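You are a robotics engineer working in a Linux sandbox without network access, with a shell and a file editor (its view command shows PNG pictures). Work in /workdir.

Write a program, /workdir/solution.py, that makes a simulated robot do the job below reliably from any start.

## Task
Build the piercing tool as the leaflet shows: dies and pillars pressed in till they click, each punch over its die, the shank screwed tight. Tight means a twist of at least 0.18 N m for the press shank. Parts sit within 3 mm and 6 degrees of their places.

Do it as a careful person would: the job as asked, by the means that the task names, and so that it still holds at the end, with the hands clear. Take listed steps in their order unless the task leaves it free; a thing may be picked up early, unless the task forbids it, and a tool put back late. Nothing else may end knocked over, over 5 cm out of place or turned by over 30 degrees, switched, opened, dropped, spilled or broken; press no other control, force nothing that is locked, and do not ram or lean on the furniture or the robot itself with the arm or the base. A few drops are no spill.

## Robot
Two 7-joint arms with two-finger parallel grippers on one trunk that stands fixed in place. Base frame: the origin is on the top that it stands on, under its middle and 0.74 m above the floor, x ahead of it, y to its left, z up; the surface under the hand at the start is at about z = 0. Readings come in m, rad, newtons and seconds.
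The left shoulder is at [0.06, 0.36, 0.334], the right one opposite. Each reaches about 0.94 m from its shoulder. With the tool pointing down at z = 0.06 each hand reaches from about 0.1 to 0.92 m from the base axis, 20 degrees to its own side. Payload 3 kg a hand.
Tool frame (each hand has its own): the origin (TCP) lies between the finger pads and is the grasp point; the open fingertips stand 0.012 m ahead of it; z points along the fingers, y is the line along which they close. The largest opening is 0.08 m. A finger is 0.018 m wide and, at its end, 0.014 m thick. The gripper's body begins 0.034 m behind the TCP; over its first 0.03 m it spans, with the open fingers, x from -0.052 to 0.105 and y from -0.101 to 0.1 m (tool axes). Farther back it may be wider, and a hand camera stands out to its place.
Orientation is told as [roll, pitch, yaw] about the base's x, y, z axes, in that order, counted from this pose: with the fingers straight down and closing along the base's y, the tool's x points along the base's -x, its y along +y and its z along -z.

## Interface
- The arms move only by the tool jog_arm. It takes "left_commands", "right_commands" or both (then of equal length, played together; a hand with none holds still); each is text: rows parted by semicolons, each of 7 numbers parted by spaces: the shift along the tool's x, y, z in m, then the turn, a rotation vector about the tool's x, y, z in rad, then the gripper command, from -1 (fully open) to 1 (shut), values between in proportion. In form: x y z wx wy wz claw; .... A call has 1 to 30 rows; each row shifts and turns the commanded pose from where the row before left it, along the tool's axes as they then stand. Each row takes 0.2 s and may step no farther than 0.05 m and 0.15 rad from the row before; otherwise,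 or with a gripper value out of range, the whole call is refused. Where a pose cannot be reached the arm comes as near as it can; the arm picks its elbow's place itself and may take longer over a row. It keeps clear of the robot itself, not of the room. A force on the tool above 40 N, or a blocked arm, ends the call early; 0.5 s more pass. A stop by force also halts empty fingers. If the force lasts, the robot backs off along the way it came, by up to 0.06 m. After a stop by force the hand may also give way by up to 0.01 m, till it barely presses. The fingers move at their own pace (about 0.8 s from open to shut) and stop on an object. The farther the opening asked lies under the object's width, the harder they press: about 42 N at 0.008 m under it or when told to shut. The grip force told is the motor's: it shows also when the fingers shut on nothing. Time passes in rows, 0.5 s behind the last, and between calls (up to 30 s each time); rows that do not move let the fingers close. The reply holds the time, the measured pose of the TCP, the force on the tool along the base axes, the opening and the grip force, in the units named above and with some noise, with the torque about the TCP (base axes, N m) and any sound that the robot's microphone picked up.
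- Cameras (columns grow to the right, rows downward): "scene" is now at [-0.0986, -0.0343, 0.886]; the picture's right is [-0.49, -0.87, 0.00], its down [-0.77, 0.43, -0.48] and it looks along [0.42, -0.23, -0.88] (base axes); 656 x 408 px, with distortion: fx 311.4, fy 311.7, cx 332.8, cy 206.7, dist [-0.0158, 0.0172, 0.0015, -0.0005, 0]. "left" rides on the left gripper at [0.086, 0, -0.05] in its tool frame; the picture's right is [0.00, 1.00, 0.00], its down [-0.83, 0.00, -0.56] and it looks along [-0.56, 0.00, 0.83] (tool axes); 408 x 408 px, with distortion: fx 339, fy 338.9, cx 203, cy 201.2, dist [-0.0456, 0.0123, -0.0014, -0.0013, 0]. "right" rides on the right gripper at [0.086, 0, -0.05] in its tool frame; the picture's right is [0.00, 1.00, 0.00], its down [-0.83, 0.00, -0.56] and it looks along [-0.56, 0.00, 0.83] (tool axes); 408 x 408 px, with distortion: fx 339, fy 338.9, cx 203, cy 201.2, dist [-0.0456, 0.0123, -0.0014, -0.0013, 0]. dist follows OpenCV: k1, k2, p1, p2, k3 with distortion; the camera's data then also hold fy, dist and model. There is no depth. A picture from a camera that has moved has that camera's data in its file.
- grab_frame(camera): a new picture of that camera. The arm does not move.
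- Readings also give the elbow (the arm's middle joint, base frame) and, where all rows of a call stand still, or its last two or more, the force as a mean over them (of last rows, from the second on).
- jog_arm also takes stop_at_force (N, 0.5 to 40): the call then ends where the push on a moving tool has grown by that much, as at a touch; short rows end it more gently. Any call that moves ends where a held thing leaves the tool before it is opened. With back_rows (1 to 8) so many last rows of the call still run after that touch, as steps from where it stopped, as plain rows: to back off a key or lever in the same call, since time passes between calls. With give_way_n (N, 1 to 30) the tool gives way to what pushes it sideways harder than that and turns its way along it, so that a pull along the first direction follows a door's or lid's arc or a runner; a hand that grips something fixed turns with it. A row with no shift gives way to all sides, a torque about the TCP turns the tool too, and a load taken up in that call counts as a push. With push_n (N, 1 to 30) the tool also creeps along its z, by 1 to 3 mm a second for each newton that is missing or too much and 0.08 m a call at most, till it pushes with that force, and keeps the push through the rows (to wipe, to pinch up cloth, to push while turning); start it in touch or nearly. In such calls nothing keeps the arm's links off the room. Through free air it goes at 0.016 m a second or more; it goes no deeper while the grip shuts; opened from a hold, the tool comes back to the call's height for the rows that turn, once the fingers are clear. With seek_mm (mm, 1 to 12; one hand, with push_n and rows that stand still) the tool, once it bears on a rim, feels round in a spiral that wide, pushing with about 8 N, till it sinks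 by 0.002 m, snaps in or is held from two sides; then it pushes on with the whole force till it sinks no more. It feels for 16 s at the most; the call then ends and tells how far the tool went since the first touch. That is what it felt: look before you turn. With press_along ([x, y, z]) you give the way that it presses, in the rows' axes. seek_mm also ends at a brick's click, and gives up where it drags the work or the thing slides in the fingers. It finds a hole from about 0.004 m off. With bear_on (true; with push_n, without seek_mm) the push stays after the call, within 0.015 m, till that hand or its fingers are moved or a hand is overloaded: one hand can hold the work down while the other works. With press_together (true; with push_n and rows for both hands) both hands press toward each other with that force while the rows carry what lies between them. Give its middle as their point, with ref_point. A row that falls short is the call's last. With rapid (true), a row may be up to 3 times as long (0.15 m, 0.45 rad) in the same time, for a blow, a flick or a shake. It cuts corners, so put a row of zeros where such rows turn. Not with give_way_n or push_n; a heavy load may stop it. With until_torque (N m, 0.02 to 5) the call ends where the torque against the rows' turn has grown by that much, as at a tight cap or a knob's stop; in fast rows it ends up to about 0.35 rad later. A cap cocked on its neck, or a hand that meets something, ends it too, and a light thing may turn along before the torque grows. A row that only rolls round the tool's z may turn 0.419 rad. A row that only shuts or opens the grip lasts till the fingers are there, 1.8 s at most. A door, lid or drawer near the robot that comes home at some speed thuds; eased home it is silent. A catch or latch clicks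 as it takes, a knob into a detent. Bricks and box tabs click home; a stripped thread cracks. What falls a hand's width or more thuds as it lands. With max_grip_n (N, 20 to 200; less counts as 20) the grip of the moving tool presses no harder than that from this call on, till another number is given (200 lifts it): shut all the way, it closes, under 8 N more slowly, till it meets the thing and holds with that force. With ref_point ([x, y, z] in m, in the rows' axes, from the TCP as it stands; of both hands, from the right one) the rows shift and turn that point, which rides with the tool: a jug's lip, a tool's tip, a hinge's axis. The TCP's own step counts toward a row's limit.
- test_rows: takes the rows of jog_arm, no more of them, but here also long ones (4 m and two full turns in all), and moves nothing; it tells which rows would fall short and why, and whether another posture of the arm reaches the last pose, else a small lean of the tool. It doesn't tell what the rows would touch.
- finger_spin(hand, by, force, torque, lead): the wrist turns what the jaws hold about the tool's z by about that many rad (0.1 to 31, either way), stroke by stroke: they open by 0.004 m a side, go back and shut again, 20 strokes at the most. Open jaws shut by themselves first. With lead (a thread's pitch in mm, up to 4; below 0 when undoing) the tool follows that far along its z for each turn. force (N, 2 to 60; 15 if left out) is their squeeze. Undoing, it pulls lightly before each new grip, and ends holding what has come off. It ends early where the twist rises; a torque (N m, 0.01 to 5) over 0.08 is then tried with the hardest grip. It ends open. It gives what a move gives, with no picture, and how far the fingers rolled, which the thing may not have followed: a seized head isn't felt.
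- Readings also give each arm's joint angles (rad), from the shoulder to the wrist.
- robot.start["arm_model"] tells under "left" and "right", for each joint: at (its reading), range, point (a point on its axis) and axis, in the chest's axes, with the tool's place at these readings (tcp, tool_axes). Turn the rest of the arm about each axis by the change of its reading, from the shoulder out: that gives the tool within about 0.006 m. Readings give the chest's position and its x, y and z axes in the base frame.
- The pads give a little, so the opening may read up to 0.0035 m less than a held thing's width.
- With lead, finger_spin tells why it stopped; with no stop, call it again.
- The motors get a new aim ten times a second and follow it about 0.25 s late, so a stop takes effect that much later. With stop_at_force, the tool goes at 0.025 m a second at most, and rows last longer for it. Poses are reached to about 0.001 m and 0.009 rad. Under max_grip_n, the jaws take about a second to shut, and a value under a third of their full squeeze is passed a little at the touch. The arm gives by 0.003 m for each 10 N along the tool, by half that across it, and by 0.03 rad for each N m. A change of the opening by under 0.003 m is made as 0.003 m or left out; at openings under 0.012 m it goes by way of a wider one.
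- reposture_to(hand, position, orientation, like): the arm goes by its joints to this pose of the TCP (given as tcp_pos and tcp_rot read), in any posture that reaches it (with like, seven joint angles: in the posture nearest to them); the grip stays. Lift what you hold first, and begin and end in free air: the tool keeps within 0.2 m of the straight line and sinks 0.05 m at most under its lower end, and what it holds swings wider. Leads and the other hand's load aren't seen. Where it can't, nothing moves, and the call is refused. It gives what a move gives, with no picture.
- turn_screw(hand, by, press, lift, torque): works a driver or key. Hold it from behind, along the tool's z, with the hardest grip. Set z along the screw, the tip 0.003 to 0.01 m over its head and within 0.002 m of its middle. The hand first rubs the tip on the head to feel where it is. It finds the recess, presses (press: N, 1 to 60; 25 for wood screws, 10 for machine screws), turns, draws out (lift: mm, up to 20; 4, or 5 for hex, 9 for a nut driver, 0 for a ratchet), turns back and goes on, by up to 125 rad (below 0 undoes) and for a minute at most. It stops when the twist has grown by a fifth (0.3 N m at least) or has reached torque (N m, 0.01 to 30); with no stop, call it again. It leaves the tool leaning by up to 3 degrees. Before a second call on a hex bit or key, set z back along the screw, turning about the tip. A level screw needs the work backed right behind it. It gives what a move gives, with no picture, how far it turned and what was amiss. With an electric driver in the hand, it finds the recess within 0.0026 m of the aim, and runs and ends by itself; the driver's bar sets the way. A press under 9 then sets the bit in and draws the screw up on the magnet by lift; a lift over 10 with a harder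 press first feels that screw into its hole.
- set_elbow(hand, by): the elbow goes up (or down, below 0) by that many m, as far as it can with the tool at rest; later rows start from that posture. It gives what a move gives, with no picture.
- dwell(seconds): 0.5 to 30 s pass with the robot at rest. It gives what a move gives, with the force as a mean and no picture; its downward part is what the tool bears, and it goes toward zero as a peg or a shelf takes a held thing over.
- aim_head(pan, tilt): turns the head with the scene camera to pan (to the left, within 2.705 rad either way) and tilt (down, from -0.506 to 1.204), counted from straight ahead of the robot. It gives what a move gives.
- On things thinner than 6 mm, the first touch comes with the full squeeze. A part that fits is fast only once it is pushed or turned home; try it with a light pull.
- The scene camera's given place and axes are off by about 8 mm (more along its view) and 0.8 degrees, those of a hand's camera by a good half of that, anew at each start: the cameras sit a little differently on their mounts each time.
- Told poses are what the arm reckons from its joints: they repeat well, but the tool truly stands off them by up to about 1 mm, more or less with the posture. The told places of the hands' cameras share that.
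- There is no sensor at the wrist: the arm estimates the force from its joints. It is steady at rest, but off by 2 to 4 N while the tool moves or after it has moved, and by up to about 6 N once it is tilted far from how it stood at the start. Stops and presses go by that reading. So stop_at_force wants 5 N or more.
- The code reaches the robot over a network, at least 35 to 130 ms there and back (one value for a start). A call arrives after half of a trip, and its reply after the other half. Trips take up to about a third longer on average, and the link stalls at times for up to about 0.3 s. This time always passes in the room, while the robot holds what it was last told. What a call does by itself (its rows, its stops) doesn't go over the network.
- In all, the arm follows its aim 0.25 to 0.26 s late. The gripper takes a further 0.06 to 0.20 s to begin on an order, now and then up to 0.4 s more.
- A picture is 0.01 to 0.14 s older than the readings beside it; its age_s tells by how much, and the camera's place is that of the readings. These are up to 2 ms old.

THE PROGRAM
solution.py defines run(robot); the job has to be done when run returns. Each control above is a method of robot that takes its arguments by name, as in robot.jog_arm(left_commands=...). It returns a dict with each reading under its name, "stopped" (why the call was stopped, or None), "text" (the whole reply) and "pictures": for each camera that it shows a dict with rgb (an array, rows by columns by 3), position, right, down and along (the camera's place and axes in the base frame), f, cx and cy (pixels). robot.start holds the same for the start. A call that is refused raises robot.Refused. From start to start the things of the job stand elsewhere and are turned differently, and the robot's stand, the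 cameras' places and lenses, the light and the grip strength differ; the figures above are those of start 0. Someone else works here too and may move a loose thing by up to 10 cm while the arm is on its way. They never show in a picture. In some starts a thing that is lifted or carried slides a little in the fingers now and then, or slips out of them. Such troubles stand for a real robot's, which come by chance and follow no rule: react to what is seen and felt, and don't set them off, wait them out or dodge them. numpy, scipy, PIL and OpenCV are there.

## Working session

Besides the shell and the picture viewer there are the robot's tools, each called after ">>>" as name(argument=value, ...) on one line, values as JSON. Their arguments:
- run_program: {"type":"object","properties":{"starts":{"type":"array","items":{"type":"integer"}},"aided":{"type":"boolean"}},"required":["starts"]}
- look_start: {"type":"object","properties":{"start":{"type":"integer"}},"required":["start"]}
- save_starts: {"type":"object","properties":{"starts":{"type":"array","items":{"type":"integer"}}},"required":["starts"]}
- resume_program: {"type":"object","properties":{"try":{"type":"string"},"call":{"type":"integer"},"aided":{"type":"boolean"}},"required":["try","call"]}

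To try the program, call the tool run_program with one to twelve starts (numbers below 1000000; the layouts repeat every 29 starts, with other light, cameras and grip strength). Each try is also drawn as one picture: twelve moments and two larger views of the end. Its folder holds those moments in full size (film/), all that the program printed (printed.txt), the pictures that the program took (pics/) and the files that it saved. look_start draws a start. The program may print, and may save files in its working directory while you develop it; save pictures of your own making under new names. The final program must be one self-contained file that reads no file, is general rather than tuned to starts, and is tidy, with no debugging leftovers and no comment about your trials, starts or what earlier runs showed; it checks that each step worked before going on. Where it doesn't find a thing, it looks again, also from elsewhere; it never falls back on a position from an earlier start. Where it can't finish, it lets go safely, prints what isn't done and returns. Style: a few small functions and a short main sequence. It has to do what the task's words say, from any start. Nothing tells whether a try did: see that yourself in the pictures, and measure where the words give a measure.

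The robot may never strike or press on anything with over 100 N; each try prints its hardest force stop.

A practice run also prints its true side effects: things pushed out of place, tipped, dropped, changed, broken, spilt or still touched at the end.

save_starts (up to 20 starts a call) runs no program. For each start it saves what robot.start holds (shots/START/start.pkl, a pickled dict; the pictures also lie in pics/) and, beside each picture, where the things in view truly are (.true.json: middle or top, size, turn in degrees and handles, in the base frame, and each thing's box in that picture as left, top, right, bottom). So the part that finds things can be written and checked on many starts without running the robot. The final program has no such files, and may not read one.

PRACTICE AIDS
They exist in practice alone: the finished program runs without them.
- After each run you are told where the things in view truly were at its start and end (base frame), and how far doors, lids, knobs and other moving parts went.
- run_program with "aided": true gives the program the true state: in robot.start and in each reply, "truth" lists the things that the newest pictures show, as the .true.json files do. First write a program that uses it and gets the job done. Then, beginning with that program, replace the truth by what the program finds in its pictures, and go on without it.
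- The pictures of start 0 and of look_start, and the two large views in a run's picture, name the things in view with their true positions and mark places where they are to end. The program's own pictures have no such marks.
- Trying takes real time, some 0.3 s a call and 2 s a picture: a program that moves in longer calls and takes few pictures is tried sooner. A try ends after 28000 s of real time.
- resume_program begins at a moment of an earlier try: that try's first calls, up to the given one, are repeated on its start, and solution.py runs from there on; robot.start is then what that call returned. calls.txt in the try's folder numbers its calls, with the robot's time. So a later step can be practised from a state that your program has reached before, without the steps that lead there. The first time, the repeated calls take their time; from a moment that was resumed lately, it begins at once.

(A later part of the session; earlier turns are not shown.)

View /workdir/tmp/o.png

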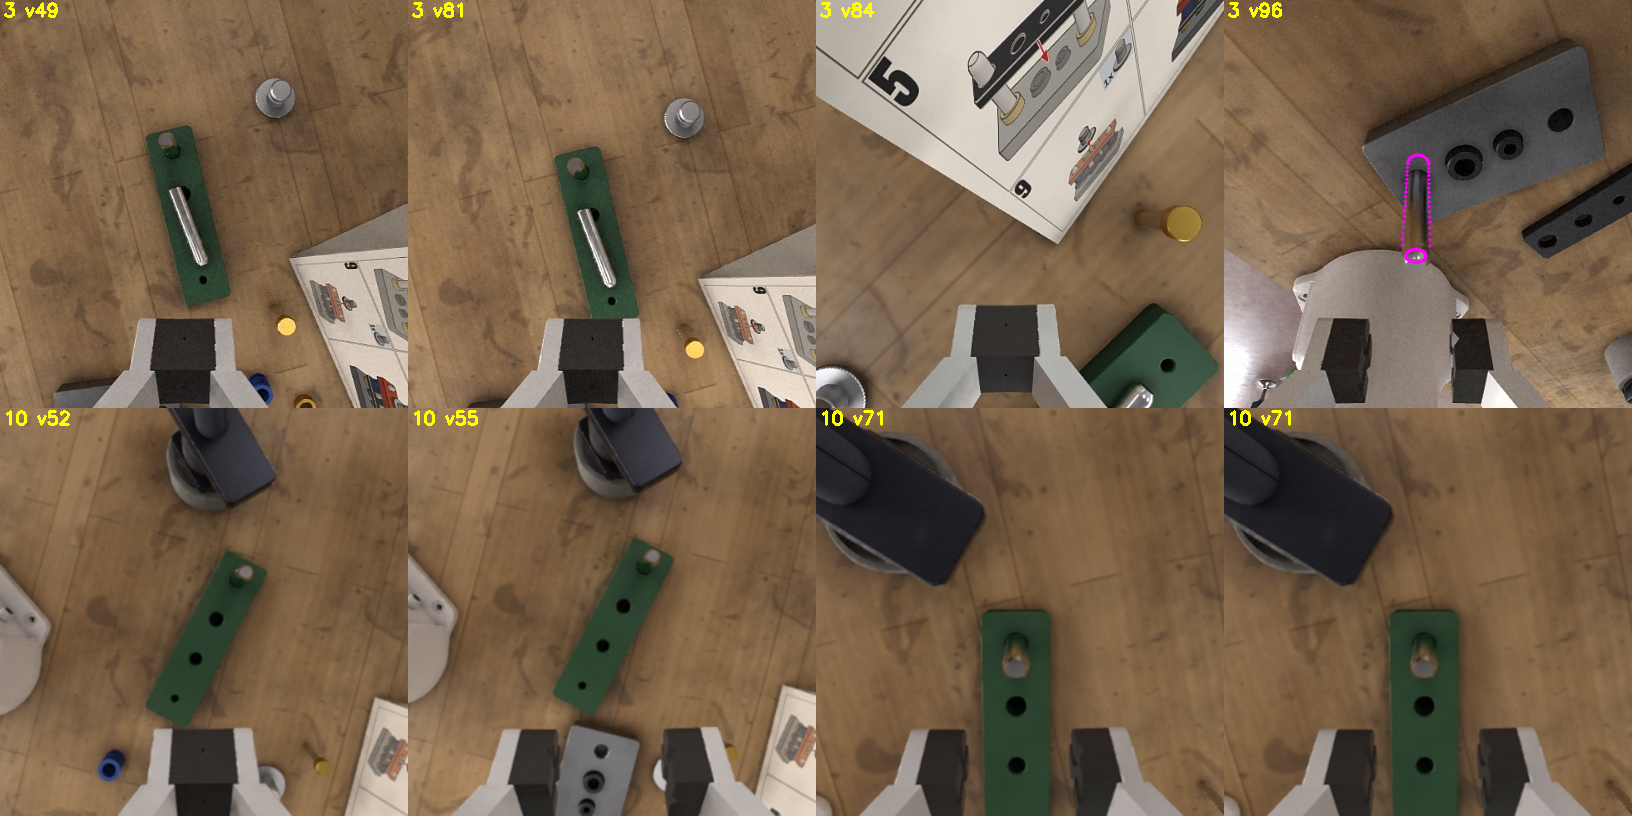

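```bash
cd /workdir && wc -l src/*.py && ls dev && ls
```

```text
  219 src/10_shapes.py
  221 src/20_vision.py
  109 src/25_finding.py
  158 src/30_arm.py
  149 src/40_rig.py
  154 src/50_planning.py
  151 src/60_looking.py
  213 src/70_handling.py
  103 src/80_job.py
 1477 total
base0.py
bench_load.py
bench_load.sh
bench_spot.py
bench_spot.sh
build.sh
cal0.py
ed.py
exp_drop.py
exp_inject.py
exp_margin.py
exp_move.py
exp_phys.py
exp_rows.py
exp_survey.py
fake.py
kin0.py
lib.py
mont.py
plan_all.py
pr.sh
res.sh
test_fallen.py
test_find.py
tools.py
top.py
tr.sh
trace.py
dev
pics
runs
shots
solution.py
src
start0
tmp
```

```bash
cd /workdir && cat src/00* src/10* src/20* 2>/dev/null
```

```text
"""Builds the piercing tool in the leaflet's order, finding every part with the hand cameras.

Lengths are in metres, but for the shape tables (mm). A pose is a 4 x 4 matrix in the base frame.
"""
from contextlib import suppress
from dataclasses import dataclass, field
from functools import cache, cached_property
from itertools import product

import cv2
import numpy as np
from scipy.sparse.csgraph import dijkstra
from scipy.spatial.distance import cdist
from scipy.spatial.transform import Rotation

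MM = 0.001
UP = np.array([0.0, 0.0, 1.0])
DOWN = np.diag([-1.0, 1.0, -1.0])
TURNS = np.arange(24) * np.pi / 12


class Trouble(Exception):
    """A step did not work."""


class Refusal(Trouble):
    """The robot would not make a move."""


# ---------------------------------------------------------------- poses

def rot_z(angle):
    c, s, o = np.cos(angle), np.sin(angle), np.zeros(np.shape(angle))
    return np.stack([c, -s, o, s, c, o, o, o, o + 1], -1).reshape(o.shape + (3, 3))


def rot_y(angle):
    c, s, o = np.cos(angle), np.sin(angle), np.zeros(np.shape(angle))
    return np.stack([c, o, s, o, o + 1, o, -s, o, c], -1).reshape(o.shape + (3, 3))


def pose_of(place=(0, 0, 0), axes=np.eye(3)):
    pose = np.eye(4)
    pose[:3, :3], pose[:3, 3] = axes, place
    return pose


def nudge(six):
    """The pose of a shift and a rotation vector."""
    return pose_of(six[:3], Rotation.from_rotvec(six[3:]).as_matrix())


def raised(pose, height):
    return pose_of(UP * height) @ pose


def apply(pose, points):
    return np.asarray(points) @ pose[:3, :3].T + pose[:3, 3]


def unit(vectors):
    return vectors / (np.linalg.norm(vectors, axis=-1, keepdims=True) + 1e-12)


inv, norm = np.linalg.inv, np.linalg.norm


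# ---------------------------------------------------------------- shapes

def block(length, width, foot, top, corner=5, x=0, bevel=1):
    return np.array([x, length / 2, width / 2, corner, bevel, foot, top]) * MM


def rod(diameter, foot, top, bevel=1, x=0):
    return block(diameter, diameter, foot, top, diameter / 2, x, bevel)


@dataclass
class Shape:
    """Upright blocks and rods. The first has the colour, and the holes (x, diameter), which go through or not."""
    colour: str
    solids: list
    holes: tuple = ()
    lead_in: float = 1
    through: bool = True
    berth: float = 0  # how far off the robot keeps by itself (m)
    smooth: tuple = (0, 0)  # the heights between which it shows no edge

    @property
    def height(self):
        return max(solid[6] for solid in self.solids)

    @property
    def width(self):
        return 2 * self.solids[0][2]

    @property
    def round(self):
        return self.solids[0][1] == self.solids[0][3]


SHAPES = {
    "shoe": Shape("grey", [block(150, 84, 0, 20)], ((-52, 16.25), (-16, 24.3), (16, 18.3), (52, 16.25)), 1, False),
    "holder": Shape("green", [block(208, 56, 0, 24)], ((-78, 18), (-26, 18), (26, 16), (78, 10)), 0.7, False),
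    "stripper": Shape("grey", [block(134, 40, 0, 10)], ((-52, 16.6), (-16, 14.6), (16, 8.6), (52, 16.6))),
    "punch plate": Shape("orange", [block(138, 50, 0, 16), rod(8, 15, 36)],
                         ((-52, 16.4), (-16, 14.2), (16, 8.2), (52, 16.4))),
    "large die": Shape("grey", [rod(24, 0, 19)], ((0, 14.4),), 0),
    "small die": Shape("grey", [rod(18, 0, 19)], ((0, 8.4),), 0),
    "pillar": Shape("grey", [rod(16, 0, 89.7), rod(11, 94, 94, 0)], smooth=(80, 93)),
    "collar": Shape("gold", [rod(26, 0, 12)], ((0, 16.7),)),
    "spring": Shape("blue", [rod(26, 0, 28, 0)], ((0, 16.7),)),
    "large punch": Shape("gold", [rod(20, 52, 62, 0.6), rod(14, 0, 52, 0)]),
    "small punch": Shape("gold", [rod(16, 52, 62, 0.6), rod(8, 0, 52, 0)]),
    "shank": Shape("grey", [rod(50, 0, 6, 0.6), rod(25, 5, 23), rod(25, 25, 36, 2)]),
    "leaflet": Shape("grey", [block(420, 297, -4, 0)]),
    "far side": Shape("grey", [block(1200, 1200, 0, 270)]),
    "arm base": Shape("grey", [rod(140, 0, 140), block(130, 130, 0, 100, 30, -60), block(150, 190, 0, 30, 30, -80)],
                      berth=0.028),
    "mast foot": Shape("grey", [rod(100, 0, 100), block(180, 50, 85, 125, 10, -12)]),
    "mast": Shape("grey", [block(50, 40, 0, 900)]),
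}


@dataclass(eq=False)
class Thing:
    kind: str
    pose: np.ndarray

    @property
    def shape(self):
        return SHAPES[self.kind]

    @property
    def place(self):
        return self.pose[:3, 3]

    @property
    def middle(self):
        return apply(self.pose, UP * self.shape.height / 2)

    @property
    def top(self):
        return apply(self.pose, rims(self.kind)[:, :3])[:, 2].max()

    @property
    def reversed(self):
        """The pose with the ends changed over."""
        return self.pose @ pose_of(UP * self.shape.height, DOWN)

    @property
    def lying(self):
        return abs(self.pose[2, 2]) < 0.9

    @property
    def headed(self):
        """Whether a turn about the vertical shows."""
        return self.lying or not self.shape.round

    def distance(self, points, hollow=False):
        """Signed distance of points from the thing's surface, with its holes open if hollow."""
        x, y, z = np.moveaxis(apply(inv(self.pose), points), -1, 0)
        nearest = np.inf
        for centre, half_x, half_y, corner, bevel, foot, top in self.shape.solids:
            flat = corner_distance(abs(x - centre) - half_x + corner, abs(y) - half_y + corner) - corner
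            for hole_x, diameter in self.shape.holes if hollow else ():
                flat = np.maximum(flat, diameter / 2 * MM - np.hypot(x - hole_x * MM, y))
            tall = np.maximum(foot - z, z - top)
            nearest = np.minimum(nearest, np.maximum(corner_distance(flat, tall), (flat + tall + bevel) / np.sqrt(2)))
        return nearest


def corner_distance(a, b):
    return np.hypot(np.maximum(a, 0), np.maximum(b, 0)) + np.minimum(np.maximum(a, b), 0)


def rim(solid, z, inset=0):
    """Points round a solid at one height, and the rim's direction at each."""
    centre, (half_x, half_y, corner) = solid[0], solid[1:4] - inset
    if half_x == corner:
        turn = rot_z(np.arange(36) * np.pi / 18)
        return turn[:, :, 0] * corner + [centre, 0, z], turn[:, :, 1]
    xs, ys = np.linspace(-1, 1, 24) * (half_x - corner), np.linspace(-1, 1, 12) * (half_y - corner)
    points = [(x, s * half_y, z) for x in xs for s in (1, -1)] + [(s * half_x, y, z) for y in ys for s in (1, -1)]
    return np.array(points) + [centre, 0, 0], np.repeat(np.eye(3)[:2], [48, 24], axis=0)


@cache
def rims(kind):
    """Points and directions of a kind's edges; a bevel has two."""
    shape, found = SHAPES[kind], []
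    walls = [(solid, 1, (1, -1)) for solid in shape.solids]
    walls += [(np.r_[rod(size, 0, 0, shape.lead_in, x)[:5], shape.solids[0][5:]], -1, (1, -1)[:1 + shape.through])
              for x, size in shape.holes]
    for solid, inward, ends in walls:
        bevel = solid[4]
        for end, drop in product(ends, {0, bevel}):
            found.append(np.hstack(rim(solid, solid[5 + (end > 0)] - end * drop, inward * (bevel - drop))))
    found = np.unique(np.vstack(found), axis=0)
    return found[(found[:, 2] <= shape.smooth[0] * MM) | (found[:, 2] >= shape.smooth[1] * MM)]


def edges(thing, eye, others=()):
    """Points and directions (in the thing's frame) of the edges that can be seen from eye."""
    local_eye, found = apply(inv(thing.pose), eye), [rims(thing.kind)]
    for centre, radius, _, corner, _, foot, top in thing.shape.solids:
        x, y = local_eye[0] - centre, local_eye[1]
        if radius == corner and np.hypot(x, y) > 1.5 * radius:
            for side, z in product((1, -1), np.arange(foot + 2 * MM, top - MM, max(2 * MM, (top - foot) / 18))):
                across = np.arctan2(y, x) + side * np.arccos(radius / np.hypot(x, y))
                found.append([centre + radius * np.cos(across), radius * np.sin(across), z, *UP])
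    found = np.vstack(found)
    world = apply(thing.pose, found[:, :3])
    sight = world[:, None] + unit(eye - world)[:, None] * np.geomspace(0.5 * MM, 0.2, 34)[:, None]
    near = [each for each in others if each is not thing and each.distance(sight[::8, ::4]).min() < 0.04]
    seen = np.all([each.distance(sight, hollow=True).min(1) > -0.02 * MM for each in (thing, *near)], axis=0)
    return found[seen, :3], found[seen, 3:]


# ---------------------------------------------------------------- pictures and edge fitting

class View:
    """A hand camera's picture, with the tool's pose at that moment."""

    def __init__(self, picture, arm):
        self.mount, self.tool, self.opening = arm.mount, arm.pose, arm.opening
        axes = camera_axes(picture)
        self.told = pose_of(arm.pose[:3, 3] - axes @ inv(arm.camera)[:3, 3], axes)
        self.lens = np.array([[picture["f"], 0, picture["cx"]],
                              [0, picture.get("fy", picture["f"]), picture["cy"]], [0, 0, 1]])
        self.dist = np.array(picture.get("dist", np.zeros(5)), float)
        self.image = cv2.GaussianBlur(np.asarray(picture["rgb"], np.float32), (0, 0), 0.7)

    @property
    def pose(self):
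        return self.told @ nudge(self.mount)

    @property
    def eye(self):
        return self.pose[:3, 3]

    @property
    def free(self):
        """1 where the fingers do not hide the picture."""
        mask = np.ones(self.image.shape[:2], np.float32)
        finger = np.array([(x, y + self.opening / 2, z) for x in (-0.01, 0.01)
                           for y, z in ((0.001, 0.013), (0.017, 0.013), (0.03, -0.03), (0.001, -0.03))])
        for side in (1, -1):
            corners = self.project(apply(self.tool, finger * [1, side, 1])).round().astype(np.int32)
            cv2.fillConvexPoly(mask, cv2.convexHull(corners), 0)
        return mask

    def project(self, points):
        x, y, z = np.moveaxis(apply(inv(self.pose), points), -1, 0)
        x, y = (np.clip(v / np.maximum(z, MM), -2, 2) for v in (x, y))
        (k1, k2, p1, p2, k3), r = self.dist, x * x + y * y
        gain = 1 + r * (k1 + r * (k2 + r * k3))
        bent = np.stack([x * gain + 2 * p1 * x * y + p2 * (r + 2 * x * x),
                         y * gain + 2 * p2 * x * y + p1 * (r + 2 * y * y)], -1)
        return bent * np.diag(self.lens)[:2] + self.lens[:2, 2]

    def ground(self, pixels, z):
        """Where the pixels' rays meet the level z."""
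        flat = cv2.undistortPoints(np.array(pixels, float).reshape(-1, 1, 2), self.lens, self.dist)[:, 0]
        rays = np.c_[flat, np.ones(len(flat))] @ self.pose[:3, :3].T
        return self.eye + rays * (z - self.eye[2]) / np.minimum(rays[:, 2:], -0.01)

    def at(self, mask, points):
        """A mask's values at the points; 0 outside the picture and behind the fingers."""
        return sample(mask * self.free, self.project(points), cv2.BORDER_CONSTANT)

    @cached_property
    def colours(self):
        """A mask for each colour, judged against the wood's tint so that the light does not matter."""
        red, light, blue = np.moveaxis(np.log(cv2.GaussianBlur(self.image, (0, 0), 0.7) + 4), -1, 0)
        red, blue = red - light, blue - light
        woody = (abs(red - 0.22) < 0.22) & (abs(blue + 0.38) < 0.24)
        red, light, blue = (each - np.median(each[woody] if woody.any() else each) for each in (red, light, blue))
        grey = (abs(blue - 0.34) < 0.21) & (red > -0.4)
        return {"gold": (blue < -0.25) & (red < 0.3), "orange": red > 0.35, "green": (red < -0.35) & (blue < 0.2),
                "blue": blue > 0.55, "grey": grey, "white": grey & (light > 0), "wood": np.hypot(red, blue) < 0.12}


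def camera_axes(picture):
    return Rotation.from_matrix(np.c_[picture["right"], picture["down"], picture["along"]]).as_matrix()


def sample(image, pixels, border=cv2.BORDER_REPLICATE):
    grid = pixels.astype(np.float32).reshape(len(pixels), -1, 2)
    values = cv2.remap(image, grid, None, cv2.INTER_LINEAR, borderMode=border)
    return values.reshape(pixels.shape[:-1] + image.shape[2:])


def plain(colours):
    """The contrast from which an edge between such colours is plain: less in the shade."""
    return 4 + 0.2 * colours.mean(-1)


def shown_edges(view, thing, others):
    """The edge points (in the thing's frame) that the view shows, and their normals in the picture."""
    if abs(view.project(thing.middle) - view.lens[:2, 2]).max() < 2 * view.lens[0, 2]:
        points, directions = edges(thing, view.eye, others)
        if len(points):
            shown = view.at(1, apply(thing.pose, points)) > 0.99
            ends = view.project(apply(thing.pose, [points[shown], (points + 0.1 * MM * directions)[shown]]))
            return points[shown], unit(ends[1] - ends[0])[:, ::-1] * [1, -1]
    return np.zeros((0, 3)), np.zeros((0, 2))


def match_edges(view, thing, reach, others):
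    """Seeks each edge of the thing up to reach pixels to its sides.

    Returns the edge points, the pixels found, the edges' normals and their contrast; None if few show.
    """
    points, normals = shown_edges(view, thing, others)
    if len(points) < 8:
        return None
    pixels, along = view.project(apply(thing.pose, points)), normals[:, ::-1] * [1, -1]
    steps = np.arange(-reach - 1, reach + 1.01, 0.25)
    line = pixels[:, None] + steps[:, None] * normals[:, None]
    profile = np.mean([sample(view.image, line + k * along[:, None]) for k in (-1, 0, 1)], axis=0)
    slope, steps = norm(profile[:, 6:] - profile[:, :-6], axis=-1), steps[4:-4]
    before, here, after = slope[:, :-2], slope[:, 1:-1], slope[:, 2:]
    peaks = here * ((here >= before) & (here > after))
    best = np.arange(len(points)), np.argmax(peaks * np.exp(-(steps / reach) ** 2), axis=1)
    fraction = (after[best] - before[best]) / np.maximum(2 * (2 * here[best] - before[best] - after[best]), 1e-3)
    offsets = steps[best[1]] + 0.25 * np.clip(fraction, -1, 1)
    return points, pixels + offsets[:, None] * normals, normals, np.minimum(peaks[best] / plain(profile.mean(1)), 1) ** 2


def misfit(view, points, match):
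    """How many pixels the points lie beside the edges found for them."""
    return ((view.project(points) - match[1]) * match[2]).sum(-1)


def support(views, things, others=()):
    """The share of the things' edges that the views bear out; 0 if none shows them."""
    borne = shown = 0
    for view, thing in product(views, things):
        if match := match_edges(view, thing, 3, others):
            errors = misfit(view, apply(thing.pose, match[0]), match)
            borne, shown = borne + match[3] @ np.exp(-(errors / 1.4) ** 2), shown + len(errors)
    return borne / max(shown, 8)


class Body:
    """Things that move as one. play is how far they may well be off, along and about the frame's axes."""

    def __init__(self, things, play=None, frame=None):
        self.things, self.frame = things, pose_of(things[0].middle) if frame is None else frame
        self.play = np.array([0.006, 0.006, 0, 0, 0, 0.15 * things[0].headed] if play is None else play)
        self.within, self.shift = [inv(self.frame) @ thing.pose for thing in things], np.zeros(6)

    def move(self, shift):
        self.shift[:] = shift
        for thing, within in zip(self.things, self.within):
            thing.pose = self.frame @ nudge(shift) @ within


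def evolve(tries, score, jitters):
    """The best of many tries, bred on over a few ever finer rounds."""
    dice = np.random.default_rng(0)
    for number, jitter in enumerate([*jitters, 0]):
        best = tries[np.argsort(-score(tries, number))[:40]]
        tries = np.vstack([best, np.repeat(best, 15, axis=0) + dice.normal(0, 1, (600, best.shape[1])) * jitter])
    return tries[0]


def seek(view, body, others=()):
    """Moves the body, within its play, to where the view shows most of its edges."""
    def score(tries, number):
        moved = points @ Rotation.from_rotvec(-tries[:, 3:]).as_matrix() + tries[:, None, :3]
        pixels, across = view.project(apply(body.frame, moved)), normals * (4, 3, 2, 1)[number]
        one, other = sample(view.image, pixels + across), sample(view.image, pixels - across)
        return np.tanh(norm(one - other, axis=-1) / plain((one + other) / 2) / 1.2).mean(1) - 0.004 * ((tries / (body.play + 1e-9)) ** 2).sum(1)

    shown = [shown_edges(view, thing, others) for thing in body.things]
    points = np.vstack([apply(within, each[0]) for within, each in zip(body.within, shown)])
    normals = np.vstack([each[1] for each in shown])
    if len(points) >= 8:
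        tries = np.random.default_rng(0).normal(0, 1, (2000, 6)) * np.linspace(0, 1.6, 2000)[:, None] * body.play
        body.move(evolve(tries, score, np.outer([0.2, 0.1, 0.04], body.play)))


def leverage(frame, points, slopes):
    """How shifts along and turns about a frame's axes change the misfits."""
    return np.c_[slopes @ frame[:3, :3], np.cross(points - frame[:3, 3], slopes) @ frame[:3, :3]]


def improve(matches, bodies, mounts, scale):
    """One robust least-squares step on the bodies and the cameras' mounts. Misfits over scale pixels count little."""
    play = np.array([body.play for body in bodies] + [[0.005] * 3 + [0.008] * 3] * len(mounts))
    values = np.array([body.shift for body in bodies] + list(mounts))
    stiffness, pull = np.eye(play.size), (values / (play + 1e-9)).ravel()
    for i, view, thing, match in matches:
        points = apply(thing.pose, match[0])
        errors = misfit(view, points + 1e-5 * np.eye(4)[:, None, :3], match)
        slopes, levers = (errors[:3] - errors[3]).T / 1e-5, np.zeros((len(points), *play.shape))
        levers[:, i] = leverage(bodies[i].frame, points, slopes)
        for j in (j for j, mount in enumerate(mounts) if mount is view.mount):
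            levers[:, len(bodies) + j] = -leverage(view.pose, points, slopes)
        levers = (levers * play).reshape(len(points), -1)
        weighed = levers.T * match[3] / (1 + (errors[3] / scale) ** 2)
        stiffness, pull = stiffness + weighed @ levers, pull + weighed @ errors[3]
    values -= np.linalg.solve(stiffness, pull).reshape(play.shape) * play
    for body, shift in zip(bodies, values):
        body.move(shift)
    for mount, shift in zip(mounts, values[len(bodies):]):
        mount[:] = shift


def align(views, bodies, others=(), reaches=(5, 3, 2), mounts=()):
    """Moves the bodies, and mends the cameras' mounts, till the edges lie on those in the views."""
    for reach in reaches:
        matches = [(i, view, thing, match) for i, body in enumerate(bodies) for thing in body.things for view in views
                   if (match := match_edges(view, thing, reach, others))]
        for _ in range(3):
            improve(matches, bodies, mounts, reach / 3)


def spot(view, body, others=()):
    """Finds a body near where it is thought to be, and tells how well it shows there."""
    seek(view, body, others)
    align([view], [body], others, (3, 2))
    return support([view], body.things, others)


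def calibrate(views, things, others):
    """Finds how the cameras truly sit on the hands, from things that several views show."""
    mounts, matches = list({id(view.mount): view.mount for view in views}.values()), []
    for view, (i, thing) in product(views, enumerate(things)):
        twin, rest = Thing(thing.kind, thing.pose), [each for each in others if each is not thing]
        if spot(view, Body([twin], [0.01, 0.01, 0.004, 0, 0, 0.03]), rest) > 0.4:
            matches.append((i, view, thing, match_edges(view, twin, 2, rest)))
    bodies = [Body([thing]) for thing in things]
    for scale in (30, 15, 8, 4, 2):
        improve(matches, bodies, mounts, scale)
    align(views, bodies, others, (4, 2), mounts)
```

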